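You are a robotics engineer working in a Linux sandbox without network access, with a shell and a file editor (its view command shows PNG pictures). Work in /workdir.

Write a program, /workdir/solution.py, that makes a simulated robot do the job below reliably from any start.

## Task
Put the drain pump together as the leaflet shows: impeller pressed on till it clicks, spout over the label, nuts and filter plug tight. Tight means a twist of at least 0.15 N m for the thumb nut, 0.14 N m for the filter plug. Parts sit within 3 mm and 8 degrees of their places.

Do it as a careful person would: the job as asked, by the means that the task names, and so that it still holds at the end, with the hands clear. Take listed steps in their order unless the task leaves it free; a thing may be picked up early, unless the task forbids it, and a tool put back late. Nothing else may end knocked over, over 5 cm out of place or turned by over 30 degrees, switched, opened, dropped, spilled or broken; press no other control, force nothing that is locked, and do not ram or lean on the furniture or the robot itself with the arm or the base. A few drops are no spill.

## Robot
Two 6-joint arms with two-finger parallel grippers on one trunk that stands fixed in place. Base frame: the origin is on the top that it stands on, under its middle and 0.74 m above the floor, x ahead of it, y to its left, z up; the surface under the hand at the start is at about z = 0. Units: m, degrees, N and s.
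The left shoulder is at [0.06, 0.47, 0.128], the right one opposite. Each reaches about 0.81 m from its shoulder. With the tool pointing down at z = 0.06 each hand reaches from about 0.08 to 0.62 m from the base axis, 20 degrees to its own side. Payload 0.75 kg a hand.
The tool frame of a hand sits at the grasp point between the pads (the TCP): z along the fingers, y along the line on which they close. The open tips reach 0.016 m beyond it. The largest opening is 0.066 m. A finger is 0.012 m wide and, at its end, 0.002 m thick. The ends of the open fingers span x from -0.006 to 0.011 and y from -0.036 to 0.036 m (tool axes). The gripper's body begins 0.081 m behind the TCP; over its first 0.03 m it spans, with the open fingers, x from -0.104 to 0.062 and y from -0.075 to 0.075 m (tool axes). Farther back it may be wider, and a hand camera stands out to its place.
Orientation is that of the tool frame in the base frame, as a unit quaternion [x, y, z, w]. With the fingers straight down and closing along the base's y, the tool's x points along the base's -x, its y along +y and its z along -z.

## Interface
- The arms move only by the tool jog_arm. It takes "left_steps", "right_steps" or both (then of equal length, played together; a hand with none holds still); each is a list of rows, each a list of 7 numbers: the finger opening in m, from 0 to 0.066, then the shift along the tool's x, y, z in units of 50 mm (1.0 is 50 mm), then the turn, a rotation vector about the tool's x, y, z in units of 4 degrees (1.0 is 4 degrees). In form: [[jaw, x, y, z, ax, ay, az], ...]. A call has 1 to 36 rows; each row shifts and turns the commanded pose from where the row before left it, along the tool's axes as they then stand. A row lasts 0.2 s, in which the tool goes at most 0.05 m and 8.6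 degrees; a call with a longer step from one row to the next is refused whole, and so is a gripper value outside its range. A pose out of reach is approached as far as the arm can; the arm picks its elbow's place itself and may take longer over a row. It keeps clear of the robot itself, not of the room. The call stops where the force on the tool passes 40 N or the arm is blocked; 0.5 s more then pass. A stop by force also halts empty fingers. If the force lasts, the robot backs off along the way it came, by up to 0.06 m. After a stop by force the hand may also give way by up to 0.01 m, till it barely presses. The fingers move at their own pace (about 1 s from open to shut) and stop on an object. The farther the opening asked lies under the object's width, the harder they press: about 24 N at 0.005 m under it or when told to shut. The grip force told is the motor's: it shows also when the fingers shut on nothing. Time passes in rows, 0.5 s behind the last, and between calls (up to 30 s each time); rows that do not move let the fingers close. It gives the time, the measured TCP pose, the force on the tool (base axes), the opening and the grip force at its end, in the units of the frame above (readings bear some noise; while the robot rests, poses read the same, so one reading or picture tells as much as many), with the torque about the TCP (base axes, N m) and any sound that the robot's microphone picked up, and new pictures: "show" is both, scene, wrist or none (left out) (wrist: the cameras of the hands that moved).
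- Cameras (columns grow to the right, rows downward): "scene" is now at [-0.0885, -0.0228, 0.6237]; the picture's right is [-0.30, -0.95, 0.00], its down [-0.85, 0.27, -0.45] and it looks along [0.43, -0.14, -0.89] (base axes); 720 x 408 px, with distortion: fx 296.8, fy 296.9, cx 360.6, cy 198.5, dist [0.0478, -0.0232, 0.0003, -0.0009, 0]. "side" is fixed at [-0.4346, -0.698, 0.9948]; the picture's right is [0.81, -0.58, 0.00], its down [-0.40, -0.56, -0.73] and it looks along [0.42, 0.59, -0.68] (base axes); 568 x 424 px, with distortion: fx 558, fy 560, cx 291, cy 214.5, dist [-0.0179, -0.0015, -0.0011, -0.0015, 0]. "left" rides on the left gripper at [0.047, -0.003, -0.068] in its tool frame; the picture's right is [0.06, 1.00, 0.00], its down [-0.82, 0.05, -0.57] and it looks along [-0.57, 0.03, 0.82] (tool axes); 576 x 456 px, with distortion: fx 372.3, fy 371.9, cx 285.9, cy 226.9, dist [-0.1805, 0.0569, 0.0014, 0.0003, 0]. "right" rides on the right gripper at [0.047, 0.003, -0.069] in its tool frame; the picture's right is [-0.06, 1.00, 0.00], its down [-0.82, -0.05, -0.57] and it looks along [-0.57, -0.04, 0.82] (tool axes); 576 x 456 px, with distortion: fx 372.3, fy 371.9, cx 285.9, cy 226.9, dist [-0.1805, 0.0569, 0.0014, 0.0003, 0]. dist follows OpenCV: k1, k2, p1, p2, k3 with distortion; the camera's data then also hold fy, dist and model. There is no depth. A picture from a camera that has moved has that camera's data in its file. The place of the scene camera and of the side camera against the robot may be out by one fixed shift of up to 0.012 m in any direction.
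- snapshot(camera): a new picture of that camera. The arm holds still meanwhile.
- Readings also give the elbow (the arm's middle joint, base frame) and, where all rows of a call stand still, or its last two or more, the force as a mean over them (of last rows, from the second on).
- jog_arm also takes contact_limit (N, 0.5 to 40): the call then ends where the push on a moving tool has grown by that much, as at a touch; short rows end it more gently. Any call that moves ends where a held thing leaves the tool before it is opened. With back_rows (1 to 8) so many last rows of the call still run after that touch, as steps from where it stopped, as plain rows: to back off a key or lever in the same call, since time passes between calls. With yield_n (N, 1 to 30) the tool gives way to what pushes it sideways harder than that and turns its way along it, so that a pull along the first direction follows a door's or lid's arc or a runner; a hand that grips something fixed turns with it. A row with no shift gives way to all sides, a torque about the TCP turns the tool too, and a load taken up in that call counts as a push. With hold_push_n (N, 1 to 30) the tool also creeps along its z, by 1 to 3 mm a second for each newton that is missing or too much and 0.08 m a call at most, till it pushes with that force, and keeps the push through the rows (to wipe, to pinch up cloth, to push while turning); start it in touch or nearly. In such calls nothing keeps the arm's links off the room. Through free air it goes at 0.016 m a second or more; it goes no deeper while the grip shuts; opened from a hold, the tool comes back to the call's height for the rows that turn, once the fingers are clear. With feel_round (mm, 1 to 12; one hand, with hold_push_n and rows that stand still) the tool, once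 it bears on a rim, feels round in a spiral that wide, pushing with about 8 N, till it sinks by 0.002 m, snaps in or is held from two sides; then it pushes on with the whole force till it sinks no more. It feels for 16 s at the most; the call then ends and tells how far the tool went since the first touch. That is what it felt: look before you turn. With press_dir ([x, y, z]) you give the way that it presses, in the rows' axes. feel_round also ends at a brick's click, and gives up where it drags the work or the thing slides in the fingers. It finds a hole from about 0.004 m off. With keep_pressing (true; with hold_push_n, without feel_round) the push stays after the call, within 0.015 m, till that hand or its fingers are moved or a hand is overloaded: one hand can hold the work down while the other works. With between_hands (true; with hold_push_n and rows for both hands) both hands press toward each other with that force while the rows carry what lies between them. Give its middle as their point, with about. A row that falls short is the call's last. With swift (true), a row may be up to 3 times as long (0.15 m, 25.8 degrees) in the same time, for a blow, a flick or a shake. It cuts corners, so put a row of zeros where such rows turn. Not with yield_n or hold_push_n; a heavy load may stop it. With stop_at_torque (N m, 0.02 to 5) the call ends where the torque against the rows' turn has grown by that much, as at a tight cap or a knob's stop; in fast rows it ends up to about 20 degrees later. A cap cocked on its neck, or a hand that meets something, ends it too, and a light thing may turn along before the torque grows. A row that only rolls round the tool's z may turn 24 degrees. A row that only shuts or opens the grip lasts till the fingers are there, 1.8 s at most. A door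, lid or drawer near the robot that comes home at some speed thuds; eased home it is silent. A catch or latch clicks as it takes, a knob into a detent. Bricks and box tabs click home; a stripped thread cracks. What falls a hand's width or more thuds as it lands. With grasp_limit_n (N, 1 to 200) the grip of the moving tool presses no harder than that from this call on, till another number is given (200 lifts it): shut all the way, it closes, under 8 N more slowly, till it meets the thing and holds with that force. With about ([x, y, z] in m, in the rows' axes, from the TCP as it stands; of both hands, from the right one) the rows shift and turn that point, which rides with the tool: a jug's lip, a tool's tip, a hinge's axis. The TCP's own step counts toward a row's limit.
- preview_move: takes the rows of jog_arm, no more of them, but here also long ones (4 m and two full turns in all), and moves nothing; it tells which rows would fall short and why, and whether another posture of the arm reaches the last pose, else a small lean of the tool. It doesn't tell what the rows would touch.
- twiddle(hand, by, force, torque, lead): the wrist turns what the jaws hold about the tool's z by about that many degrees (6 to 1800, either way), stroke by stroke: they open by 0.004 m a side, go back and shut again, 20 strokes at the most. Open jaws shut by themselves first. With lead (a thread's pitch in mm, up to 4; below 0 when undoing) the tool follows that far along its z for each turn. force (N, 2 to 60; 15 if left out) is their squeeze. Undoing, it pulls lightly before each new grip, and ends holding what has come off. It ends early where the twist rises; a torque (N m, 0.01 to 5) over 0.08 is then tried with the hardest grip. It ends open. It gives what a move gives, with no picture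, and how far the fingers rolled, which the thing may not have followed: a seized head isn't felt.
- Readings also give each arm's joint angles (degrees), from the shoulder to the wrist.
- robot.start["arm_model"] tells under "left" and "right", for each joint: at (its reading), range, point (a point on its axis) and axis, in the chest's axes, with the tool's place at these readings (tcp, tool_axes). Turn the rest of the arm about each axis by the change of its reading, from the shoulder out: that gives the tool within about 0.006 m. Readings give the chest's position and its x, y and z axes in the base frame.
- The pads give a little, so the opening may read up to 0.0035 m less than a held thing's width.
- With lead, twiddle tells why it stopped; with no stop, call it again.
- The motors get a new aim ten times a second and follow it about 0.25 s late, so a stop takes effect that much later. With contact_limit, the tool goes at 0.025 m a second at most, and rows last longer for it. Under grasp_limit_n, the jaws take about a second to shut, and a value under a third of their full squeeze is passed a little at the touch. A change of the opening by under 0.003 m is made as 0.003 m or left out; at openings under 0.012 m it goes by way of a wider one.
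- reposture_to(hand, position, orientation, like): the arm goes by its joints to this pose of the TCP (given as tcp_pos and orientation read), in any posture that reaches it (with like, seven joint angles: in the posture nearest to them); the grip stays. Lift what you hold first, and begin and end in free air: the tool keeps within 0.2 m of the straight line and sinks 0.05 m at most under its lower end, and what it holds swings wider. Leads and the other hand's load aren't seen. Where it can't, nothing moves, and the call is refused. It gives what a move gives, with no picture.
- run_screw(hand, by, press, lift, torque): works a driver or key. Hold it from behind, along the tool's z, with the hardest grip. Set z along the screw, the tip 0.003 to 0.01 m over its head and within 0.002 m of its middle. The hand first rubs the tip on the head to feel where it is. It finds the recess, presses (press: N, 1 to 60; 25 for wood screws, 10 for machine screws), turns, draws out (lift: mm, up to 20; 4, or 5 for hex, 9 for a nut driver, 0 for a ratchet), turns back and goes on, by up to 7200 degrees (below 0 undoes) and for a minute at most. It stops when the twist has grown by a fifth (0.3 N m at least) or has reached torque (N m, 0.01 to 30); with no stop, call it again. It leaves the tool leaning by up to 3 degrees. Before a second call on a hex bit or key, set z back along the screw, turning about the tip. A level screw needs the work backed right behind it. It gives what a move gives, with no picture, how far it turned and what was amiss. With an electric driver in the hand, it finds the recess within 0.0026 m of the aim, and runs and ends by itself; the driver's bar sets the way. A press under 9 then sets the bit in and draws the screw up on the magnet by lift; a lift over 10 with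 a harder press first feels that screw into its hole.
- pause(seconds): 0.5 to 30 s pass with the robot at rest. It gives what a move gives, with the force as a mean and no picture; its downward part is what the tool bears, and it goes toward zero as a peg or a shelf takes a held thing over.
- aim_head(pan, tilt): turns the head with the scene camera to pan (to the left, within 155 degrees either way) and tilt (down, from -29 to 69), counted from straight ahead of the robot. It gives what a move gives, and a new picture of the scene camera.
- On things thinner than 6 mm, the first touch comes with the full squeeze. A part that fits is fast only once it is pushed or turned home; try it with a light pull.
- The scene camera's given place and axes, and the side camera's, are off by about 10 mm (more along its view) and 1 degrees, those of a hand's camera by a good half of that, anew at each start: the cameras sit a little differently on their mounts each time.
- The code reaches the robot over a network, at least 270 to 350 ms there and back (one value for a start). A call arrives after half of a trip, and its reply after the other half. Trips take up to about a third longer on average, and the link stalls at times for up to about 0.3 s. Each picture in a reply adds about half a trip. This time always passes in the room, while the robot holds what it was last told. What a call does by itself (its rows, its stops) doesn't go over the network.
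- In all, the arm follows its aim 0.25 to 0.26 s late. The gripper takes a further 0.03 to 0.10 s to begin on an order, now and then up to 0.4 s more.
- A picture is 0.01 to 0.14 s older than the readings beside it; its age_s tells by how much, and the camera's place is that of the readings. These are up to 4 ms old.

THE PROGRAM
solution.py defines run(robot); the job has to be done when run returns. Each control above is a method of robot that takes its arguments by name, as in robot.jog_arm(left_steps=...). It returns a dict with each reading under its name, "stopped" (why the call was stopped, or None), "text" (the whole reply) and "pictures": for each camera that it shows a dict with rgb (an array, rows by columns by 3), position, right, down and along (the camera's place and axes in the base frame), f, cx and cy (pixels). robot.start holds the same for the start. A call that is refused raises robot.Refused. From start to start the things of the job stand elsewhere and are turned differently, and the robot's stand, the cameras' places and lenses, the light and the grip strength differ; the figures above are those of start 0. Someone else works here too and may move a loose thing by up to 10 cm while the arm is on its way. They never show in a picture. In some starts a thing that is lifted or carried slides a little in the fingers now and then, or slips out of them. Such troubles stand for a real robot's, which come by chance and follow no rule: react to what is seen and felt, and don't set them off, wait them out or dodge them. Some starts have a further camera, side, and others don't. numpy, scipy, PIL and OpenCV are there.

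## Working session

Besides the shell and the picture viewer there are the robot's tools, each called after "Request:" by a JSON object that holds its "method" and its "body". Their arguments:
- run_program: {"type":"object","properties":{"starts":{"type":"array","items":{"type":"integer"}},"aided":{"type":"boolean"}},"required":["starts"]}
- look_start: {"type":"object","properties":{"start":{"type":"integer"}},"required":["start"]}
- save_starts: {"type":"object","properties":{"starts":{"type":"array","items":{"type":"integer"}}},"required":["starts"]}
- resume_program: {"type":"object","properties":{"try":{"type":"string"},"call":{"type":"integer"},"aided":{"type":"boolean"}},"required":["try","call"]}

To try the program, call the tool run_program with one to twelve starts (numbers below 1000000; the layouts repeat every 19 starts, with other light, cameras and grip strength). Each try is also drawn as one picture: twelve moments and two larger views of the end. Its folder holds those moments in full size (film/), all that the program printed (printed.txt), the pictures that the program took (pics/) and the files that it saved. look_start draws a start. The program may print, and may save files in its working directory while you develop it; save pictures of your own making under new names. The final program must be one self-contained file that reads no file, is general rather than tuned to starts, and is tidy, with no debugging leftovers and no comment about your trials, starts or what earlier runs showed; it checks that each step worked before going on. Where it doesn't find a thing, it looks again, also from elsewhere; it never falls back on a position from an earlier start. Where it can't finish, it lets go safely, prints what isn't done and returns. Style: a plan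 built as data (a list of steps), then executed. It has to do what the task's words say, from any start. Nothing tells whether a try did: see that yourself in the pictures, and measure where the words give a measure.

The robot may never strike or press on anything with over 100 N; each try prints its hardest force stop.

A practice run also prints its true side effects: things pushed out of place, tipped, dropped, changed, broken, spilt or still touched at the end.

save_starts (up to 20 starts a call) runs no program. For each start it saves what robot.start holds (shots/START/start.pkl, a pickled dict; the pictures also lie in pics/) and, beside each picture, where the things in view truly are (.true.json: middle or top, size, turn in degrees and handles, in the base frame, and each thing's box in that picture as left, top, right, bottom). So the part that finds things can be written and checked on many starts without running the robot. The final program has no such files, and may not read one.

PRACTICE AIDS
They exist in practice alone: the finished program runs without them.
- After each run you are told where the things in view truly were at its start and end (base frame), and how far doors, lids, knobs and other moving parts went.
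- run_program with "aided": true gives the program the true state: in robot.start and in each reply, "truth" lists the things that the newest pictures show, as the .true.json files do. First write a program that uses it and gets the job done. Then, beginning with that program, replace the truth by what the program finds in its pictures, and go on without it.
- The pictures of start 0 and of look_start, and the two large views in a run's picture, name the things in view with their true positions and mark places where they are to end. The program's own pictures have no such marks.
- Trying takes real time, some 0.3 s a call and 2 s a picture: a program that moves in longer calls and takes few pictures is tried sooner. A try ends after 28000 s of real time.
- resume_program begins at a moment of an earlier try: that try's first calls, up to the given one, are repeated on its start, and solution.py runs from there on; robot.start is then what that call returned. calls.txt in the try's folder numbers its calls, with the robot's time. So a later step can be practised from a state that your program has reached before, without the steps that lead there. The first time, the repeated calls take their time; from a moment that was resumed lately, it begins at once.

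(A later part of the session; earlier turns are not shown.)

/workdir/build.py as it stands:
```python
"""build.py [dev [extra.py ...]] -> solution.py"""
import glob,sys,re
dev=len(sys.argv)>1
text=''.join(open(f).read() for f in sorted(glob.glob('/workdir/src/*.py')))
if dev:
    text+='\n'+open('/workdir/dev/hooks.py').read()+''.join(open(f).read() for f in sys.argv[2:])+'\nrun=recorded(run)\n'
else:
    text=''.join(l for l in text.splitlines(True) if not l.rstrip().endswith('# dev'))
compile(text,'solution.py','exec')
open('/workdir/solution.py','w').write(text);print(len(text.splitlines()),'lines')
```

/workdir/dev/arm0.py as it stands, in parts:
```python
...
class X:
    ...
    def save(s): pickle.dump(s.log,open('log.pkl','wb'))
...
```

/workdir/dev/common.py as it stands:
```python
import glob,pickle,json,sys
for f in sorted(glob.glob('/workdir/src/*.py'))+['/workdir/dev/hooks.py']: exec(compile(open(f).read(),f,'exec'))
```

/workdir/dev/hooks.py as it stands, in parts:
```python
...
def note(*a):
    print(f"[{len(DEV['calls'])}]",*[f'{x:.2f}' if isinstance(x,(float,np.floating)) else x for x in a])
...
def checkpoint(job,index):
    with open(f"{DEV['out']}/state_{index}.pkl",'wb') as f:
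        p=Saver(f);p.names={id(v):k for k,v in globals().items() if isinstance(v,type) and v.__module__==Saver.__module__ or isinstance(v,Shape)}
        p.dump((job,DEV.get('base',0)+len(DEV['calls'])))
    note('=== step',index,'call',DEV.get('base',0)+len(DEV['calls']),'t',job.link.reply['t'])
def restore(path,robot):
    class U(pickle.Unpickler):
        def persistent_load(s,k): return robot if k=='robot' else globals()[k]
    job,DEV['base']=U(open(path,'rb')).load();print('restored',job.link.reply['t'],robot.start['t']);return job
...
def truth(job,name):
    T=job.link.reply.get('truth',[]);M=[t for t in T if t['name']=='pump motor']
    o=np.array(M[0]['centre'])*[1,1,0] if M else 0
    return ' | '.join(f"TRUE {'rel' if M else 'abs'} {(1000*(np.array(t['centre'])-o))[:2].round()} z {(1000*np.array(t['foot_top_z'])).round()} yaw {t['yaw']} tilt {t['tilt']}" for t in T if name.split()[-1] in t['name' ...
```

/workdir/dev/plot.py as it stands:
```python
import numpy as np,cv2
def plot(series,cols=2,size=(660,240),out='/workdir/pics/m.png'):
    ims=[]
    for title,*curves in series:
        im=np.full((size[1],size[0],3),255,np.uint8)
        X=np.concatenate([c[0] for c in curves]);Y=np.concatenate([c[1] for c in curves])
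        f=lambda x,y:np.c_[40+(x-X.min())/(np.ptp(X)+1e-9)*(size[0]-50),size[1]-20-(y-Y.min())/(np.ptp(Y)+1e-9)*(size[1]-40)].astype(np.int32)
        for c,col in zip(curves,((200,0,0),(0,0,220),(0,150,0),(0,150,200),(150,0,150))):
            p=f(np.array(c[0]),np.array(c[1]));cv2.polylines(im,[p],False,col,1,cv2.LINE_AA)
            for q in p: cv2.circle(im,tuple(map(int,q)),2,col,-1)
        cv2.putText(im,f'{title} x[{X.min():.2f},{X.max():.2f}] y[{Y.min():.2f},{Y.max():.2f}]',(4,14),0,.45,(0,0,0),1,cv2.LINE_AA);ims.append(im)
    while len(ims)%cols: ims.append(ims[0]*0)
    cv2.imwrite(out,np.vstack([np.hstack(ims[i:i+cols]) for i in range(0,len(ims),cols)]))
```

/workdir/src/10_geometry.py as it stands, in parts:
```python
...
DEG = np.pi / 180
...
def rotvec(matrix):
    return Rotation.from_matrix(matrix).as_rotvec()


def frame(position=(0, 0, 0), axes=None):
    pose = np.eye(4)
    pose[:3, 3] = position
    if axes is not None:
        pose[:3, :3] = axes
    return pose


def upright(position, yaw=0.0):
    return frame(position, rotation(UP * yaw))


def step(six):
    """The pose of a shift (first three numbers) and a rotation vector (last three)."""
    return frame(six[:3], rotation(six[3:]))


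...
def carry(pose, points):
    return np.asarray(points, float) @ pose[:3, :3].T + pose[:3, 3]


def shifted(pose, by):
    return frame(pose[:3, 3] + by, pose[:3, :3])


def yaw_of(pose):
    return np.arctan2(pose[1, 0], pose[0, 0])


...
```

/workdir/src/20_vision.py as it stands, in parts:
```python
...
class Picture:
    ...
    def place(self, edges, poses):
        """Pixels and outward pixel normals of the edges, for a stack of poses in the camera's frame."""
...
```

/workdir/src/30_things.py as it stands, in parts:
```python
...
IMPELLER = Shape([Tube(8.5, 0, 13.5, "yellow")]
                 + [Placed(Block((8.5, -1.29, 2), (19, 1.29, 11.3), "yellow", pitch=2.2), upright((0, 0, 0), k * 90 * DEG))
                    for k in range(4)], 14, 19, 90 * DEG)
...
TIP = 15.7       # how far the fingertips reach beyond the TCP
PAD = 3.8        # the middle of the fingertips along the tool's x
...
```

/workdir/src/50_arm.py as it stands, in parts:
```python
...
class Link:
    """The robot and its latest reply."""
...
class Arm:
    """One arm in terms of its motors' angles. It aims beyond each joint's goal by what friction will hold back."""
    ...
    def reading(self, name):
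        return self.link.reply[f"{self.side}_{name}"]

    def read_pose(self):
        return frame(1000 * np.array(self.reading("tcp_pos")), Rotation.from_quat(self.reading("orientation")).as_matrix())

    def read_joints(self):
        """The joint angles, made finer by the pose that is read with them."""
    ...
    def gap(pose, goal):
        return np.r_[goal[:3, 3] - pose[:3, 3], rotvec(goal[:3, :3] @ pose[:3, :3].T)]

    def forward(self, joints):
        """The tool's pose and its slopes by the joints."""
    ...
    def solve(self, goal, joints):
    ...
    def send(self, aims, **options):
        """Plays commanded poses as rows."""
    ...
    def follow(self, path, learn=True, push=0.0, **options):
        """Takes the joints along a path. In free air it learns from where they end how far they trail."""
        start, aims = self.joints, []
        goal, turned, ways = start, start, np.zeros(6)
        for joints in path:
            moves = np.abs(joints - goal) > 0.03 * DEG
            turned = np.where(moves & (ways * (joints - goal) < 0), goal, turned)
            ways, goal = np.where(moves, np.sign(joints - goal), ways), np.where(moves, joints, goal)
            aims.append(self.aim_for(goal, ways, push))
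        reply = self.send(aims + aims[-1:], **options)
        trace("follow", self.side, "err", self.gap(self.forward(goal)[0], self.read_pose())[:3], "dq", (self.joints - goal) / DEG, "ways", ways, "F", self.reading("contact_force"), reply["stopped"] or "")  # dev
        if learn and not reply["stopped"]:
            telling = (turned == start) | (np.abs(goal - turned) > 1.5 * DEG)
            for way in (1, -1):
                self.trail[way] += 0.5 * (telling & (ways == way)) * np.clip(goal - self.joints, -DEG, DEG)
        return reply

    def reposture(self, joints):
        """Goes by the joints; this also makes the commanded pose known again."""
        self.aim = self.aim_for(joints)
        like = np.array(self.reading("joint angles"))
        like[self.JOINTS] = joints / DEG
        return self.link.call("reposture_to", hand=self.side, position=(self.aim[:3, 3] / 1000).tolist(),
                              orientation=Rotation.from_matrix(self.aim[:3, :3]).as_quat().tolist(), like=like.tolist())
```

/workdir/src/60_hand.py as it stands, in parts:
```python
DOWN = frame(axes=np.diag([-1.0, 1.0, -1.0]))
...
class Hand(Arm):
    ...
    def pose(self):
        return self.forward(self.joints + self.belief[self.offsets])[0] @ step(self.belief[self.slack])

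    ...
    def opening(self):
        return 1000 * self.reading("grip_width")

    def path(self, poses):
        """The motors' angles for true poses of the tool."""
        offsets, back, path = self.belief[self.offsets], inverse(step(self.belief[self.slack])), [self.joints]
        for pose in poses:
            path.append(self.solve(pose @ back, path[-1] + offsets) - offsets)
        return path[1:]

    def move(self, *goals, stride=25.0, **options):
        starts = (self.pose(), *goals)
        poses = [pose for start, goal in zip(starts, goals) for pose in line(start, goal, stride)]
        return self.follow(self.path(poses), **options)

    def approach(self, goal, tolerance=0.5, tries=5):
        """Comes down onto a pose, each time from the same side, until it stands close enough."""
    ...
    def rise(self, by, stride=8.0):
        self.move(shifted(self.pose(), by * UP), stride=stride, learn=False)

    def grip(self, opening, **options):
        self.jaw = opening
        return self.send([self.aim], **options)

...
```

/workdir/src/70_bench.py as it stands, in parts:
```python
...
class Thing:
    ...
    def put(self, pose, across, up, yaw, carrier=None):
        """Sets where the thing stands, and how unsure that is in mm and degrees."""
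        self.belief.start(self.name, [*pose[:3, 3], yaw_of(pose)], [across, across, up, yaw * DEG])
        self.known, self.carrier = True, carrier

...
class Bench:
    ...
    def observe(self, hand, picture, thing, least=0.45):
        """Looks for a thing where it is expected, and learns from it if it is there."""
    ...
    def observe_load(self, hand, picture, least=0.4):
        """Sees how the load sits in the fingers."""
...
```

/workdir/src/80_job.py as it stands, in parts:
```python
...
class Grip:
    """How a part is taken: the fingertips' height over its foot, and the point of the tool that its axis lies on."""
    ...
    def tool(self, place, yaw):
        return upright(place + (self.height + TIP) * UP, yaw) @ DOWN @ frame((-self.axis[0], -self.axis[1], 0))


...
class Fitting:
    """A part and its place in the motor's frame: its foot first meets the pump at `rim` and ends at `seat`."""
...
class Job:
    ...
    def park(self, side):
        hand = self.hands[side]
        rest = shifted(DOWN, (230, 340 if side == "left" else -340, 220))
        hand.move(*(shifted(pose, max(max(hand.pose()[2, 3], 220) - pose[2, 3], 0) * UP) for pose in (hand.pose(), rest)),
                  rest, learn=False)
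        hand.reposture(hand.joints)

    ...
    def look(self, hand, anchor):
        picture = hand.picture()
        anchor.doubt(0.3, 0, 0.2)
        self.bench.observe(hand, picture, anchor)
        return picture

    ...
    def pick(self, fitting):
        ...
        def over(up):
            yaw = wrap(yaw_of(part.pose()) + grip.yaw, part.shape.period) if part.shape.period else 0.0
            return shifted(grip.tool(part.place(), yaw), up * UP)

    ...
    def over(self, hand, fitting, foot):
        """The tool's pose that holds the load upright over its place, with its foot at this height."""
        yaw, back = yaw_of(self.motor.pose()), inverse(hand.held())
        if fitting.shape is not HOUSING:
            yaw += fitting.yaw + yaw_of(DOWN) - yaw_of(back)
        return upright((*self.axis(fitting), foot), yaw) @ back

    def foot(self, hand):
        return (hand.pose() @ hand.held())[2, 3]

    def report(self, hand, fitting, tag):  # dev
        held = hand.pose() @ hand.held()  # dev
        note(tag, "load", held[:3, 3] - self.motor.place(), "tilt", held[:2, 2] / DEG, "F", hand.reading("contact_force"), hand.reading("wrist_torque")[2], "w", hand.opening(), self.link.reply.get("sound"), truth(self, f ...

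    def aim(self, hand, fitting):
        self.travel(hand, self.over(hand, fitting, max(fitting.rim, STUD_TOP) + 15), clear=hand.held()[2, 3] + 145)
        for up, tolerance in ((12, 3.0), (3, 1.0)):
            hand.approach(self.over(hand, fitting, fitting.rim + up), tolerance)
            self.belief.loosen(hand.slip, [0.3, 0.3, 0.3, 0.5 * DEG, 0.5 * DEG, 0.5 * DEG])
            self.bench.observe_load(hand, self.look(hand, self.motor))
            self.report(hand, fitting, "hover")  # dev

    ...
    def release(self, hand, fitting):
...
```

View /workdir/pics/m.png

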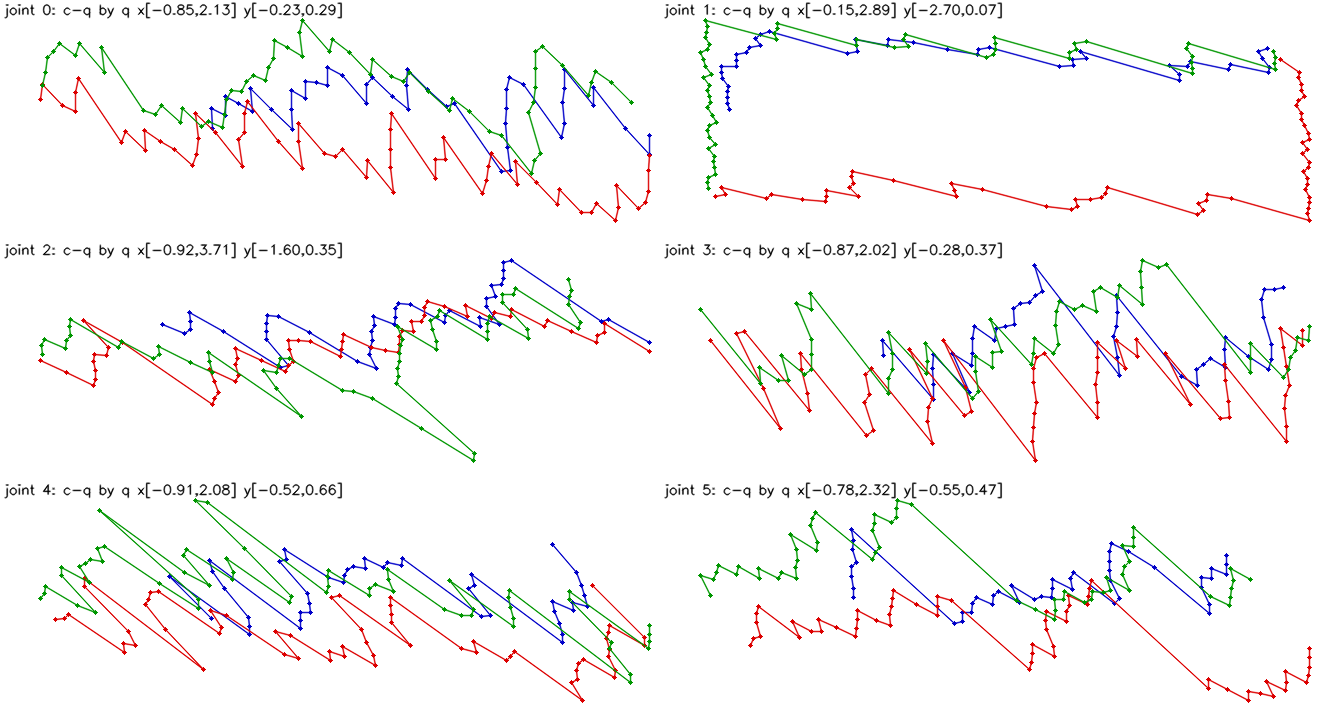

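```bash
cd /workdir && python3 - <<'E'
import sys;sys.path.insert(0,'/workdir/dev')
from plot import *
L=np.load('/workdir/runs/012_start7/log.npy');n=np.arange(len(L))
plot([(f'joint {j}: c-q by call',(n,(L[:,j]-L[:,6+j]))) for j in range(6)],cols=1,size=(1300,150))
np.set_printoptions(precision=2,suppress=True,linewidth=200)
print(np.c_[np.diff(L[:,6:12],axis=0),L[1:,12:]][40:75])
E
```

```text
[[ 0.    0.    0.06 -0.01 -0.01  0.    0.4  -1.2   0.9 ]
 [ 0.16 -0.04  0.68  0.02 -0.01  0.07 -0.4  -2.2   1.9 ]
 [ 0.11 -0.02  0.05  0.05 -0.03 -0.   -0.7  -0.9   1.3 ]
 [ 0.    0.04  0.31  0.04 -0.12  0.    0.4  -1.2   1.7 ]
 [ 0.    0.07  0.    0.09  0.2   0.43 -1.8   6.4  -0.9 ]
 [-0.01  0.09 -0.35 -0.    0.26 -0.   -1.3   6.1  -2.7 ]
 [ 0.   -0.    0.   -0.1  -0.    0.   -0.7   6.8  -1.2 ]
 [-0.02  0.01 -0.06  0.01 -0.17 -0.01 -0.3   0.5   0.8 ]
 [-0.03  0.   -0.01  0.01 -0.   -0.01 -1.    1.    0.3 ]
 [-0.11  0.01 -0.19  0.01 -0.01 -0.1  -1.2   3.2   0.2 ]
 [ 0.01 -0.03 -0.18 -0.02  0.01  0.   -1.7   5.2  -2.  ]
 [-0.02 -0.01 -0.03 -0.01 -0.01 -0.01 -1.1  -1.    1.7 ]
 [-0.09  0.02 -0.25  0.01  0.03 -0.1  -2.    5.3  -1.2 ]
 [-0.02  0.   -0.01  0.   -0.    0.03 -0.4   3.2  -1.6 ]
 [-0.05  0.01 -0.12 -0.3  -0.15 -0.06  0.5  -0.5  -0.2 ]
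 [-0.11  0.02 -0.02  0.   -0.02 -0.06 -0.7   1.8  -0.7 ]
 [-0.01  0.01 -0.2   0.02 -0.01 -0.   -0.8   4.5  -2.1 ]
 [-0.11 -0.04  0.02  0.    0.01 -0.1  -1.1   0.8  -0.5 ]
 [-0.1   0.02 -0.18 -0.04 -0.03 -0.1  -0.8   1.   -0.9 ]
 [ 0.01 -0.02 -0.12 -0.26  0.05 -0.   -1.1   3.4  -2.6 ]
 [-0.13  0.04 -0.02  0.12 -0.33 -0.59  1.6  -5.2   2.1 ]
 [-0.01 -0.   -0.   -0.25 -0.02 -0.01 -0.5   2.9  -2.  ]
 [-0.01 -0.02 -0.02  0.01 -0.02 -0.   -0.1   3.   -2.  ]
 [-0.02  0.02 -0.08 -0.1  -0.16 -0.01  0.8  -4.1   1.1 ]
 [-0.19  0.    0.02  0.04  0.01 -0.09 -0.5  -0.5  -0.4 ]
 [ 0.01 -0.01 -0.08 -0.13 -0.07  0.   -0.4   1.3  -2.2 ]
 [-0.05  0.02 -0.03  0.   -0.35 -0.02  0.9  -6.7   0.7 ]
 [ 0.    0.    0.    0.    0.    0.    0.9  -3.3  -0.4 ]
 [-0.22 -0.01 -0.   -0.01  0.01 -0.1   1.2  -2.6  -1.2 ]
 [-0.01 -0.   -0.1   0.01  0.   -0.   -0.7  -0.5  -2.6 ]
 [ 0.    0.01 -0.11  0.    0.09  0.   -0.2  -0.3  -3.1 ]
 [-0.   -0.38 -0.21 -0.26 -0.34  0.04  1.7  -7.8   1.1 ]
 [ 0.02 -0.12 -0.   -0.03 -0.04  0.01  0.8  -3.3  -0.8 ]
 [-0.13 -0.01 -0.01 -0.01  0.15 -0.11 -0.6   0.4  -2.4 ]
 [-0.   -0.04 -0.01 -0.    0.02 -0.    1.3  -1.8  -1.8 ]]
```

View /workdir/pics/m.png

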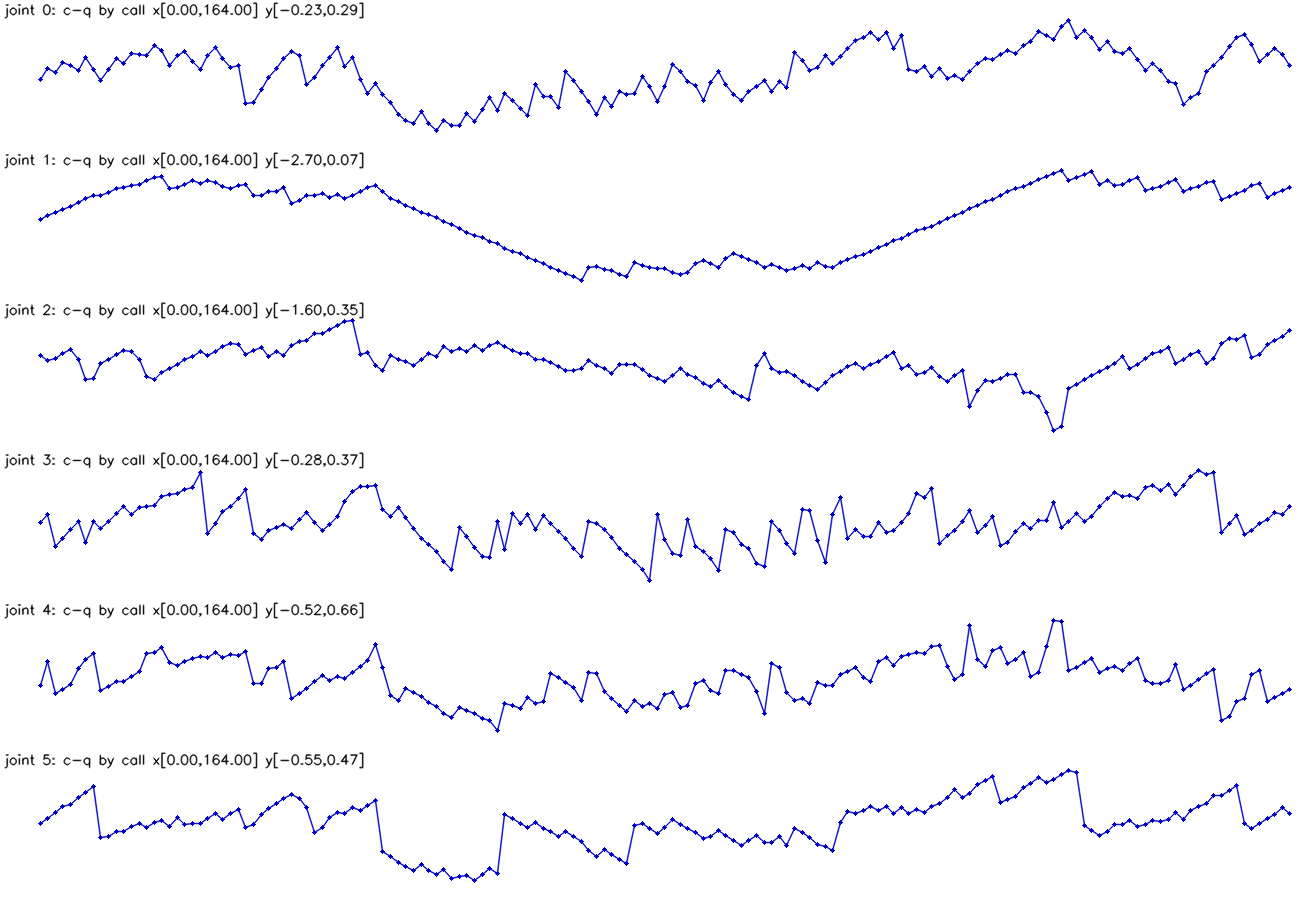

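```bash
cd /workdir && cat > dev/q1.py <<'E'
exec(open('/workdir/dev/common.py').read())
import sys;sys.path.insert(0,'/workdir/dev')
from plot import plot
start,calls=pickle.load(open('/workdir/runs/012_start7/rec.pkl','rb'))
class R: pass
r=R();r.start=start;link=Link(r);arm=Arm(link,'left');aim=arm.aim;A=[];P=[];Q=[]
for i,(n,k,rep) in enumerate(calls):
    link.reply={**link.reply,**rep}
    if n=='jog_arm' and 'left_steps' in k:
        for row in k['left_steps']: aim=aim@step(np.r_[np.array(row[1:4])*50,np.array(row[4:7])*4*DEG])
    elif n=='reposture_to' and k['hand']=='left': aim=frame(1000*np.array(k['position']),Rotation.from_quat(k['orientation']).as_matrix())
    if i>=4: A.append(aim);P.append(arm.read_pose());Q.append(arm.read_joints())
A,P,Q=map(np.array,(A,P,Q));n=np.arange(len(A))
if __name__=='__main__':
    print(calls[10][2]['text'][:900])
    e=lambda T:np.array([rotvec(t[:3,:3]@DOWN[:3,:3].T) for t in T])/DEG
    plot([(f'pos {j}',(n,A[:,j,3]),(n,P[:,j,3])) for j in range(2)]+[(f'rot {j}',(n,e(A)[:,j]),(n,e(P)[:,j])) for j in range(3)],cols=1,size=(1300,190))
E
python3 dev/q1.py
```

```text
t: 17.7
left_tcp_pos: [0.1964, 0.001, 0.1893]
left_orientation: [0.001, 1.0, 0.003, 0.001]
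left_contact_force: [0.4, -2.0, 2.1]
left_wrist_torque: [0.13, 0.01, -0.04]
left_grip_width: 0.0659
left_gripper_force: 0.1
left_joint angles: [73.8, 27.3, 0.0, 58.6, -0.1, 94.4, 73.7]
left_elbow: [0.1131, 0.287, 0.367]
right_tcp_pos: [0.2316, -0.3415, 0.2231]
right_orientation: [-0.001, 1.0, 0.006, 0.008]
right_contact_force: [0.1, -1.3, -2.0]
right_wrist_torque: [0.06, 0.05, 0.04]
right_grip_width: 0.0659
right_gripper_force: 0.0
right_joint angles: [36.8, -28.2, 0.0, 117.8, 0.1, 89.4, 36.6]
right_elbow: [-0.012, -0.524, 0.421]
left joints allow a turn about the tool's z of: [250.0, -100.0]
chest position: [-0.0001, 0.0001, 0.1281]
chest axes: [[1.0, 0.0, 0.0], [0.0, 1.0, 0.0], [0.0, 0.0, 1.0]]
head pan, tilt: [-2.4, 60.3]
```

View /workdir/pics/m.png

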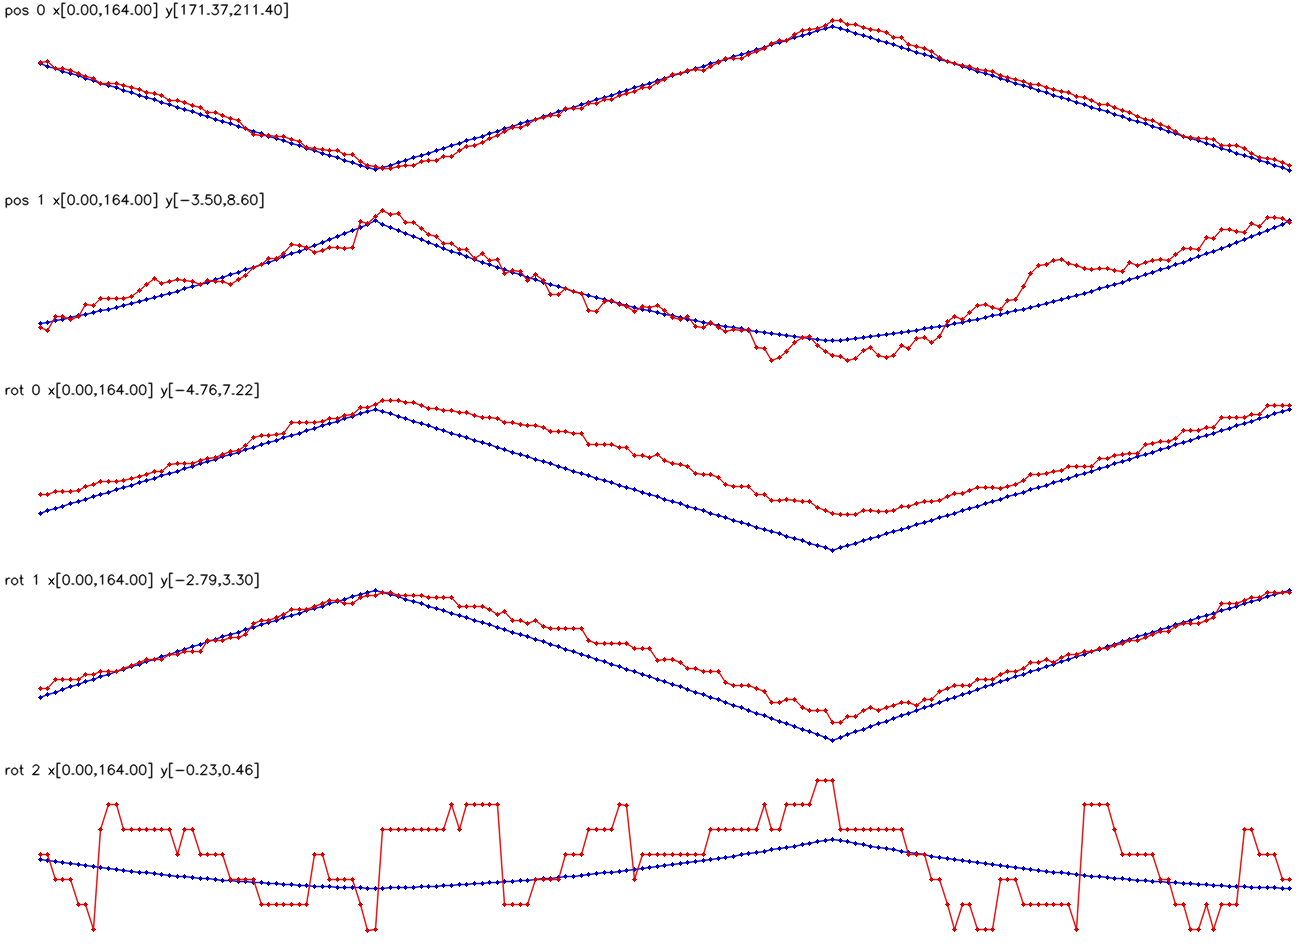

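```bash
cd /workdir && cat > dev/q2.py <<'E'
exec(open('/workdir/dev/q1.py').read().split("if __name__")[0])
W=np.array([np.r_[c[2]['left_contact_force'],1000*np.array(c[2]['left_wrist_torque'])] for c in calls[4:]])
tau=np.array([arm.forward(q)[1].T@w for q,w in zip(Q,W)])/1000
C=np.array([arm.solve(a,q) for a,q in zip(A,Q)]);D=(C-Q)/DEG
ser=[]
for j in range(6):
    k=np.polyfit(tau[:,j],D[:,j],1);print(j,k,'K',1/k[0]/DEG,'res',np.std(D[:,j]-np.polyval(k,tau[:,j])),np.std(D[:,j]),'tau sd',tau[:,j].std())
    ser.append((f'joint {j}',(n,D[:,j]),(n,(-tau[:,j]+tau[:,j].mean())/tau[:,j].std()*D[:,j].std()+D[:,j].mean())))
plot(ser,cols=1,size=(1300,150))
E
python3 dev/q2.py
```

```text
0 [-0.03  0.04] K -1773.5263162227147 res 0.11386055613220658 0.11420896674213413 tau sd 0.2759270752613752
1 [-0.76 -1.12] K -75.6462238176452 res 0.7077668003441431 0.8659649987238113 tau sd 0.6587653497773469
2 [ 0.03 -0.43] K 1961.087231969535 res 0.31141310370121844 0.3126211341020137 tau sd 0.9397610058630171
3 [-0.21  0.06] K -271.2314889974201 res 0.12926046650460923 0.13164446718282538 tau sd 0.1180624547648235
4 [-0.06  0.03] K -934.4382291349564 res 0.21820127197050881 0.22169957016731304 tau sd 0.6397845896177955
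5 [-1.33 -0.02] K -43.09333955625169 res 0.21686602376469596 0.21881784013736885 tau sd 0.021932732163796206
```

View /workdir/pics/m.png

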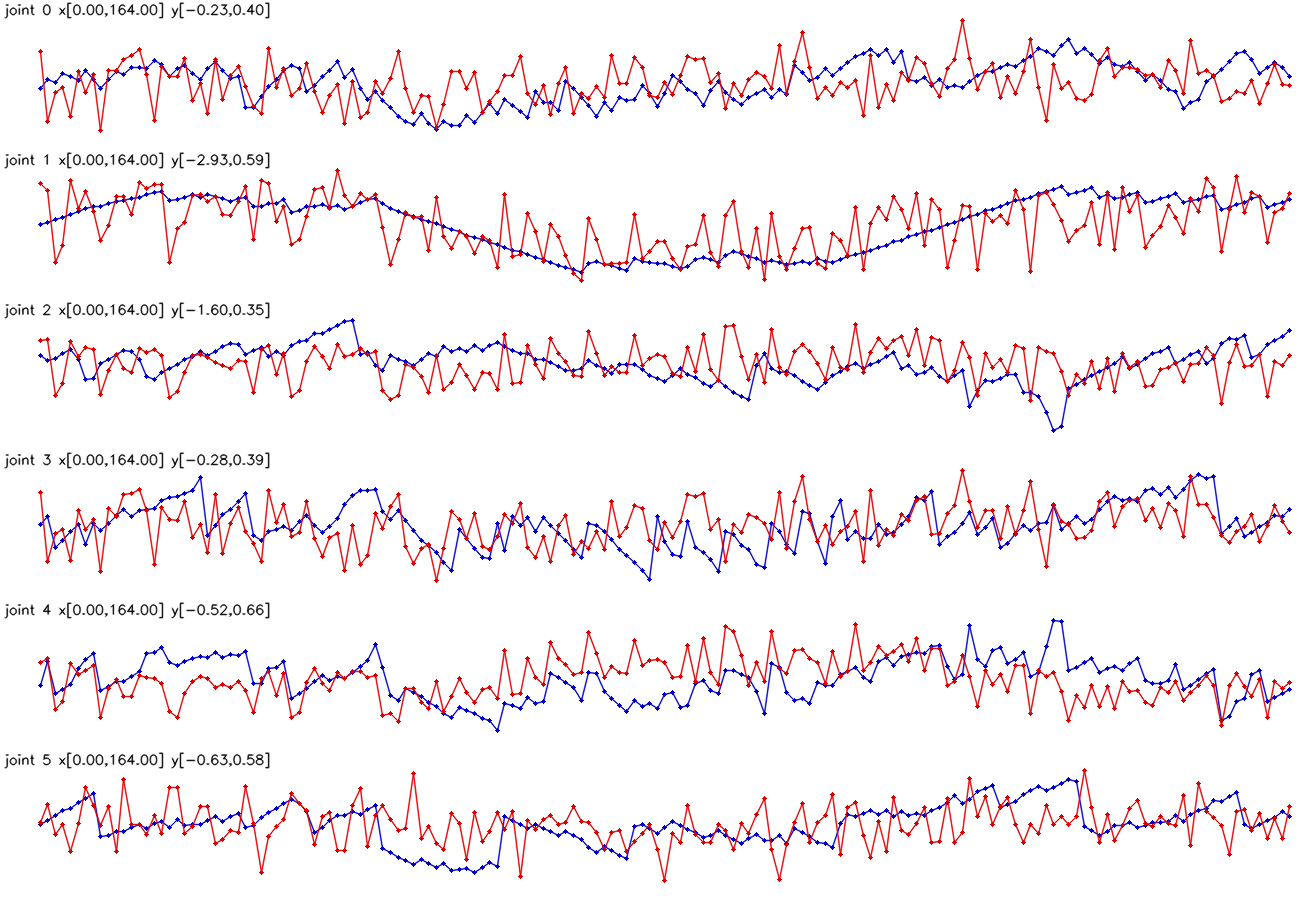

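```bash
cd /workdir && cat > dev/e4.py <<'E'

def run(robot):
    job=Job(robot);job.park('right');h=job.hands['left']
    h.move(shifted(DOWN,(200,0,190)));h.reposture(h.joints)
    a0=h.aim.copy();log=[]
    def rec(): log.append(np.r_[(h.solve(h.aim,h.joints))/DEG,h.joints/DEG,h.forward(h.joints)[1].T@np.r_[h.reading('contact_force'),1000*np.array(h.reading('wrist_torque'))]/1000,h.gap(h.aim,h.read_pose())/[1,1,1,DEG,DEG,DEG]])
    for k in range(10): h.send([h.aim]);rec()
    for k in range(40): h.send([h.aim@step([0,0,0,0,0,0.08*DEG])]);rec()
    for k in range(40): h.send([shifted(h.aim,(0.25,0,0))]);rec()
    for k in range(40): h.send([shifted(h.aim,(0,0.25,0))]);rec()
    for k in range(40):
        c=h.solve(h.aim,h.joints);c[4]+=0.08*DEG;h.send([h.forward(c)[0]]);rec()
    np.save('log.npy',np.array(log))
E
python3 build.py dev dev/e4.py
```

```text
1236 lines
```

Request:
{"method": "run_program", "body": {"starts": [7], "aided": true}}

```text
start 7: the program ran to its end; ended at 190 s after 174 calls; force stops 0; side effects: none; picture: runs/013_start7/film.png
truly, at the start (base frame, m): pump motor middle [0.193, 0.0, 0.044], turned -96.0 degrees; rotor middle [0.23, 0.15, 0.041], turned -90.0 degrees; bearing plate middle [0.13, 0.26, 0.018], turned -90.0 degrees; shaft seal middle [0.13, 0.2, 0.016], turned -90.0 degrees; gasket ring middle [0.23, 0.245, 0.022], turned -90.0 degrees; pump housing middle [0.244, -0.261, 0.044], turned -86.0 degrees; impeller middle [0.13, 0.14, 0.018], turned -90.0 degrees; thumb nut middle [0.141, -0.248, 0.019], turned 4.0 degrees; thumb nut middle [0.145, -0.303, 0.019], turned 4.0 degrees; filter plug middle [0.141, -0.183, 0.036], turned 4.0 degrees; pump leaflet middle [0.407, 0.34, 0.133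], turned -90.0 degrees; rotor board middle [0.18, 0.2, 0.012], turned -90.0 degrees; housing board middle [0.195, -0.235, 0.021], turned -86.0 degrees
truly, at the end (base frame, m): pump motor middle [0.193, 0.0, 0.044], turned -96.0 degrees; rotor middle [0.23, 0.15, 0.041], turned -90.0 degrees; bearing plate middle [0.13, 0.26, 0.018], turned -90.0 degrees; shaft seal middle [0.13, 0.2, 0.016], turned -90.0 degrees; gasket ring middle [0.23, 0.245, 0.022], turned -90.0 degrees; pump housing middle [0.244, -0.261, 0.044], turned -86.0 degrees; impeller middle [0.13, 0.14, 0.018], turned -90.0 degrees; thumb nut middle [0.141, -0.248, 0.019], turned 4.0 degrees; thumb nut middle [0.145, -0.303, 0.019], turned 4.0 degrees; filter plug middle [0.141, -0.183, 0.036], turned 4.0 degrees; housing board middle [0.195, -0.235, 0.021], turned -86.0 degrees; rotor board middle [0.18, 0.2, 0.012], turned -90.0 degrees; pump leaflet middle [0.407, 0.34, 0.133], turned -90.0 degrees
```

```bash
cd /workdir && python3 - <<'E'
import sys;sys.path.insert(0,'/workdir/dev')
from plot import *
L=np.load('/workdir/runs/013_start7/log.npy');n=np.arange(len(L))
plot([(f'joint {j}',(n,L[:,j]-L[0,j]),(n,L[:,6+j]-L[0,6+j]),(n,-L[:,12+j]*0.23)) for j in range(6)],cols=1,size=(1300,165))
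E
```

```text
(no output)
```

View /workdir/pics/m.png

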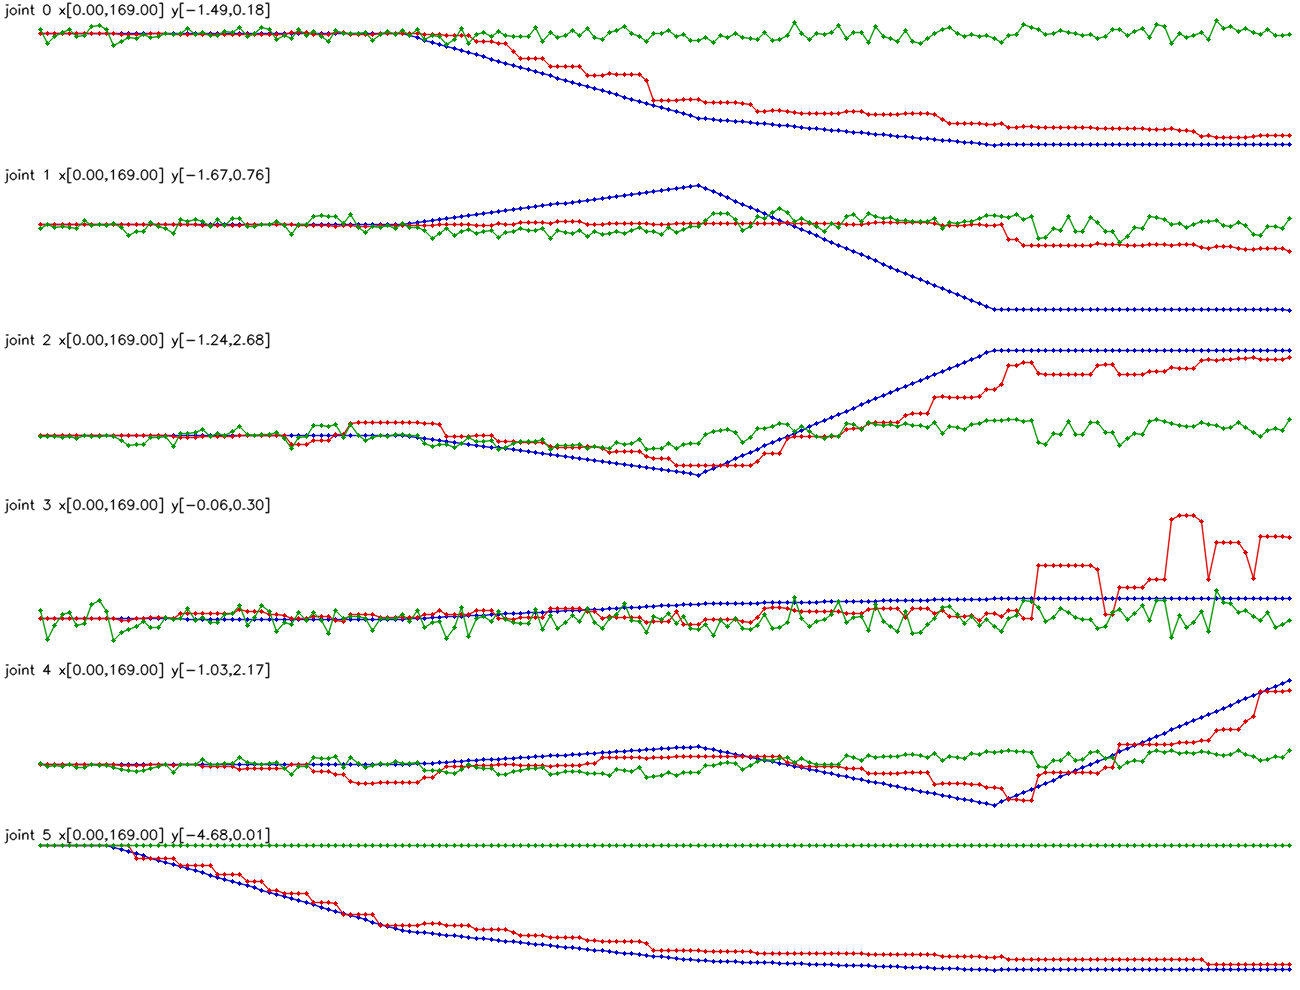

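```bash
cd /workdir
sed -i 's/self.trail\[way\] += 0.5 \*/self.trail[way] += 0.25 */' src/50_arm.py
cat > dev/e5.py <<'E'

def run(robot):
    job=restore('/workdir/runs/011_start7/state_5.pkl',robot);h=job.hands['left'];seal=job.parts['seal']
    yaw=yaw_of(job.motor.pose());g=Grip(0,0)
    at=lambda z:g.tool(np.r_[job.motor.place()[:2],z],yaw)
    tip=lambda:carry(h.pose(),(PAD,0,TIP))-job.motor.place()
    h.jaw=11;h.move(at(105));h.approach(at(94),0.8);note(tip(),h.opening())
    job.bench.observe(h,job.look(h,job.motor),seal)
    for push in (0,4,8,12,16,20,24,28,28):
        r=h.move(at(max(tip()[2]-3,76)),stride=1.5,learn=False,push=push);note(push,tip(),h.reading('contact_force'),r['stopped'],r.get('sound'),[l for l in r['text'].splitlines() if 'sound' in l or 'heard' in l],truth(job,'seal'))
        if tip()[2]<78.5: break
    job.look(h,job.motor);h.rise(30);h.grip(66);job.bench.observe(h,job.look(h,job.motor),seal);note(seal.place(),truth(job,'seal'),truth(job,'plate'),truth(job,'rotor'))
    checkpoint(job,6)
E
python3 build.py dev dev/e5.py
```

```text
1236 lines
```

Request:
{"method": "resume_program", "body": {"try": "011_start7", "call": 177, "aided": true}}

```text
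start 7: the program ran to its end; ended at 312 s after 20 calls; force stops 0; side effects: none; picture: runs/014_start7/film.png
truly, at the start (base frame, m): pump motor middle [0.193, 0.0, 0.044], turned -96.0 degrees; rotor middle [0.23, 0.15, 0.041], turned -90.0 degrees; bearing plate middle [0.13, 0.26, 0.018], turned -90.0 degrees; shaft seal middle [0.13, 0.2, 0.016], turned -90.0 degrees; gasket ring middle [0.23, 0.245, 0.022], turned -90.0 degrees; pump housing middle [0.244, -0.261, 0.044], turned -86.0 degrees; impeller middle [0.13, 0.14, 0.018], turned -90.0 degrees; thumb nut middle [0.141, -0.248, 0.019], turned 4.0 degrees; thumb nut middle [0.145, -0.303, 0.019], turned 4.0 degrees; filter plug middle [0.141, -0.183, 0.036], turned 4.0 degrees; pump leaflet middle [0.407, 0.34, 0.133], turned -90.0 degrees; rotor board middle [0.18, 0.2, 0.012], turned -90.0 degrees; housing board middle [0.195, -0.235, 0.021], turned -86.0 degrees
truly, at the end (base frame, m): pump motor middle [0.193, 0.0, 0.044], turned -96.0 degrees; rotor middle [0.193, 0.0, 0.056], turned -96.0 degrees; bearing plate middle [0.193, 0.0, 0.063], turned -100.0 degrees; shaft seal middle [0.193, 0.001, 0.074], turned -96.0 degrees; gasket ring middle [0.23, 0.245, 0.022], turned -90.0 degrees; pump housing middle [0.244, -0.261, 0.044], turned -86.0 degrees; impeller middle [0.13, 0.14, 0.018], turned -90.0 degrees; thumb nut middle [0.141, -0.248, 0.019], turned 4.0 degrees; thumb nut middle [0.145, -0.303, 0.019], turned 4.0 degrees; filter plug middle [0.141, -0.183, 0.036], turned 4.0 degrees; rotor board middle [0.18, 0.2, 0.012], turned -90.0 degrees; housing board middle [0.195, -0.235, 0.021], turned -86.0 degrees; pump leaflet middle [0.407, 0.34, 0.133],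 turned -90.0 degrees
restored 282.6 282.9
[5] approach 2 [ 0.04 -0.25 -0.95]
[5] [ 0.05 -0.26 93.04] 11.50
[7] see motor q 0.70 seen 0.43 d [-0.07  0.06 -0.03  0.    0.03 -0.04] 
[7] see seal q 0.74 seen 0.67 d [-0.63 -0.    1.65  0.01  0.14 -0.  ] 
[8] 0 [-0.29 -0.37 90.05] [0.1, -3.7, 10.3] None None [] TRUE rel [ 0. -1.] z [81. 90.] yaw -96.0 tilt 0
[9] 4 [-0.37 -0.81 90.05] [-0.1, 0.8, 10.7] None None [] TRUE rel [ 0. -1.] z [81. 90.] yaw -96.0 tilt 0
[10] 8 [ 0.   -0.84 88.26] [-1.3, 1.9, 14.1] None None [] TRUE rel [ 1. -1.] z [79. 88.] yaw -96.0 tilt 0
[11] 12 [-0.32 -0.56 86.87] [1.1, -2.4, 17.6] None None [] TRUE rel [ 1. -1.] z [78. 87.] yaw -96.0 tilt 0
[12] 16 [-0.73  0.42 80.33] [0.3, -2.7, 17.5] None None [] TRUE rel [0. 0.] z [71. 80.] yaw -96.0 tilt 1
[13] 20 [-0.71  0.64 79.55] [1.3, -7.1, 16.9] None None [] TRUE rel [0. 1.] z [71. 80.] yaw -96.0 tilt 0
[14] 24 [-0.68  0.99 77.97] [-0.3, -0.8, 38.7] None None [] TRUE rel [0. 1.] z [69. 78.] yaw -96.0 tilt 0
[16] see motor q 0.69 seen 0.41 d [-0.16 -0.16  0.03 -0.01 -0.01 -0.08] 
[20] see motor q 0.73 seen 0.63 d [ 0.35  0.32 -0.16  0.02 -0.05  0.05] 
[20] see seal q 0.18 seen 1.00 d [-0.78  0.15  1.29 -0.01 -0.18 -0.  ] MISSED
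[20] [197.63  -0.25  80.3 ] TRUE rel [0. 1.] z [69. 78.] yaw -96.0 tilt 0 TRUE rel [0. 0.] z [56. 69.] yaw -100.0 tilt 0 TRUE rel [0. 0.] z [26. 86.] yaw -96.0 tilt 0
[20] === step 6 call 197 t 311.40
```

```bash
cd /workdir && tail -3 runs/014_start7/calls.txt | cut -c1-200
cat > dev/e5.py <<'E'

def run(robot):
    job=restore('/workdir/runs/014_start7/state_6.pkl',robot);h=job.hands['left'];seal=job.parts['seal']
    seal.put(upright((0,0,69)),.5,.5,.1,job.motor)
    f=Fitting("impeller", IMPELLER, "left", Grip(6.5, 17, yaw=45 * DEG, gap=12), 86, 72, guide="rotor", push=28)
    job.pick(f);job.aim(h,f);checkpoint(job,7)
    h.approach(job.over(h,f,88));job.report(h,f,'over')
    for push in (0,0,3,6,9,12,15,18,21,24,27,30):
        r=h.move(job.over(h,f,job.foot(h)-(4 if push==0 else 1.5)),stride=1.5,learn=False,push=push);job.report(h,f,f'push {push}')
        print([l for l in r['text'].splitlines() if not l.startswith(('left','right','chest','head','t:'))],[k for k in r if k not in robot.start])
        if job.foot(h)<78.7: break
    job.bench.observe_load(h,job.look(h,job.motor));h.move(h.pose(),learn=False)
    f.seat=78;job.release(h,f)
    checkpoint(job,8)
E
python3 build.py dev dev/e5.py
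```

```text
195 310.0 s jog_arm
196 311.4 s pause
197 311.7 s snapshot
1237 lines
```

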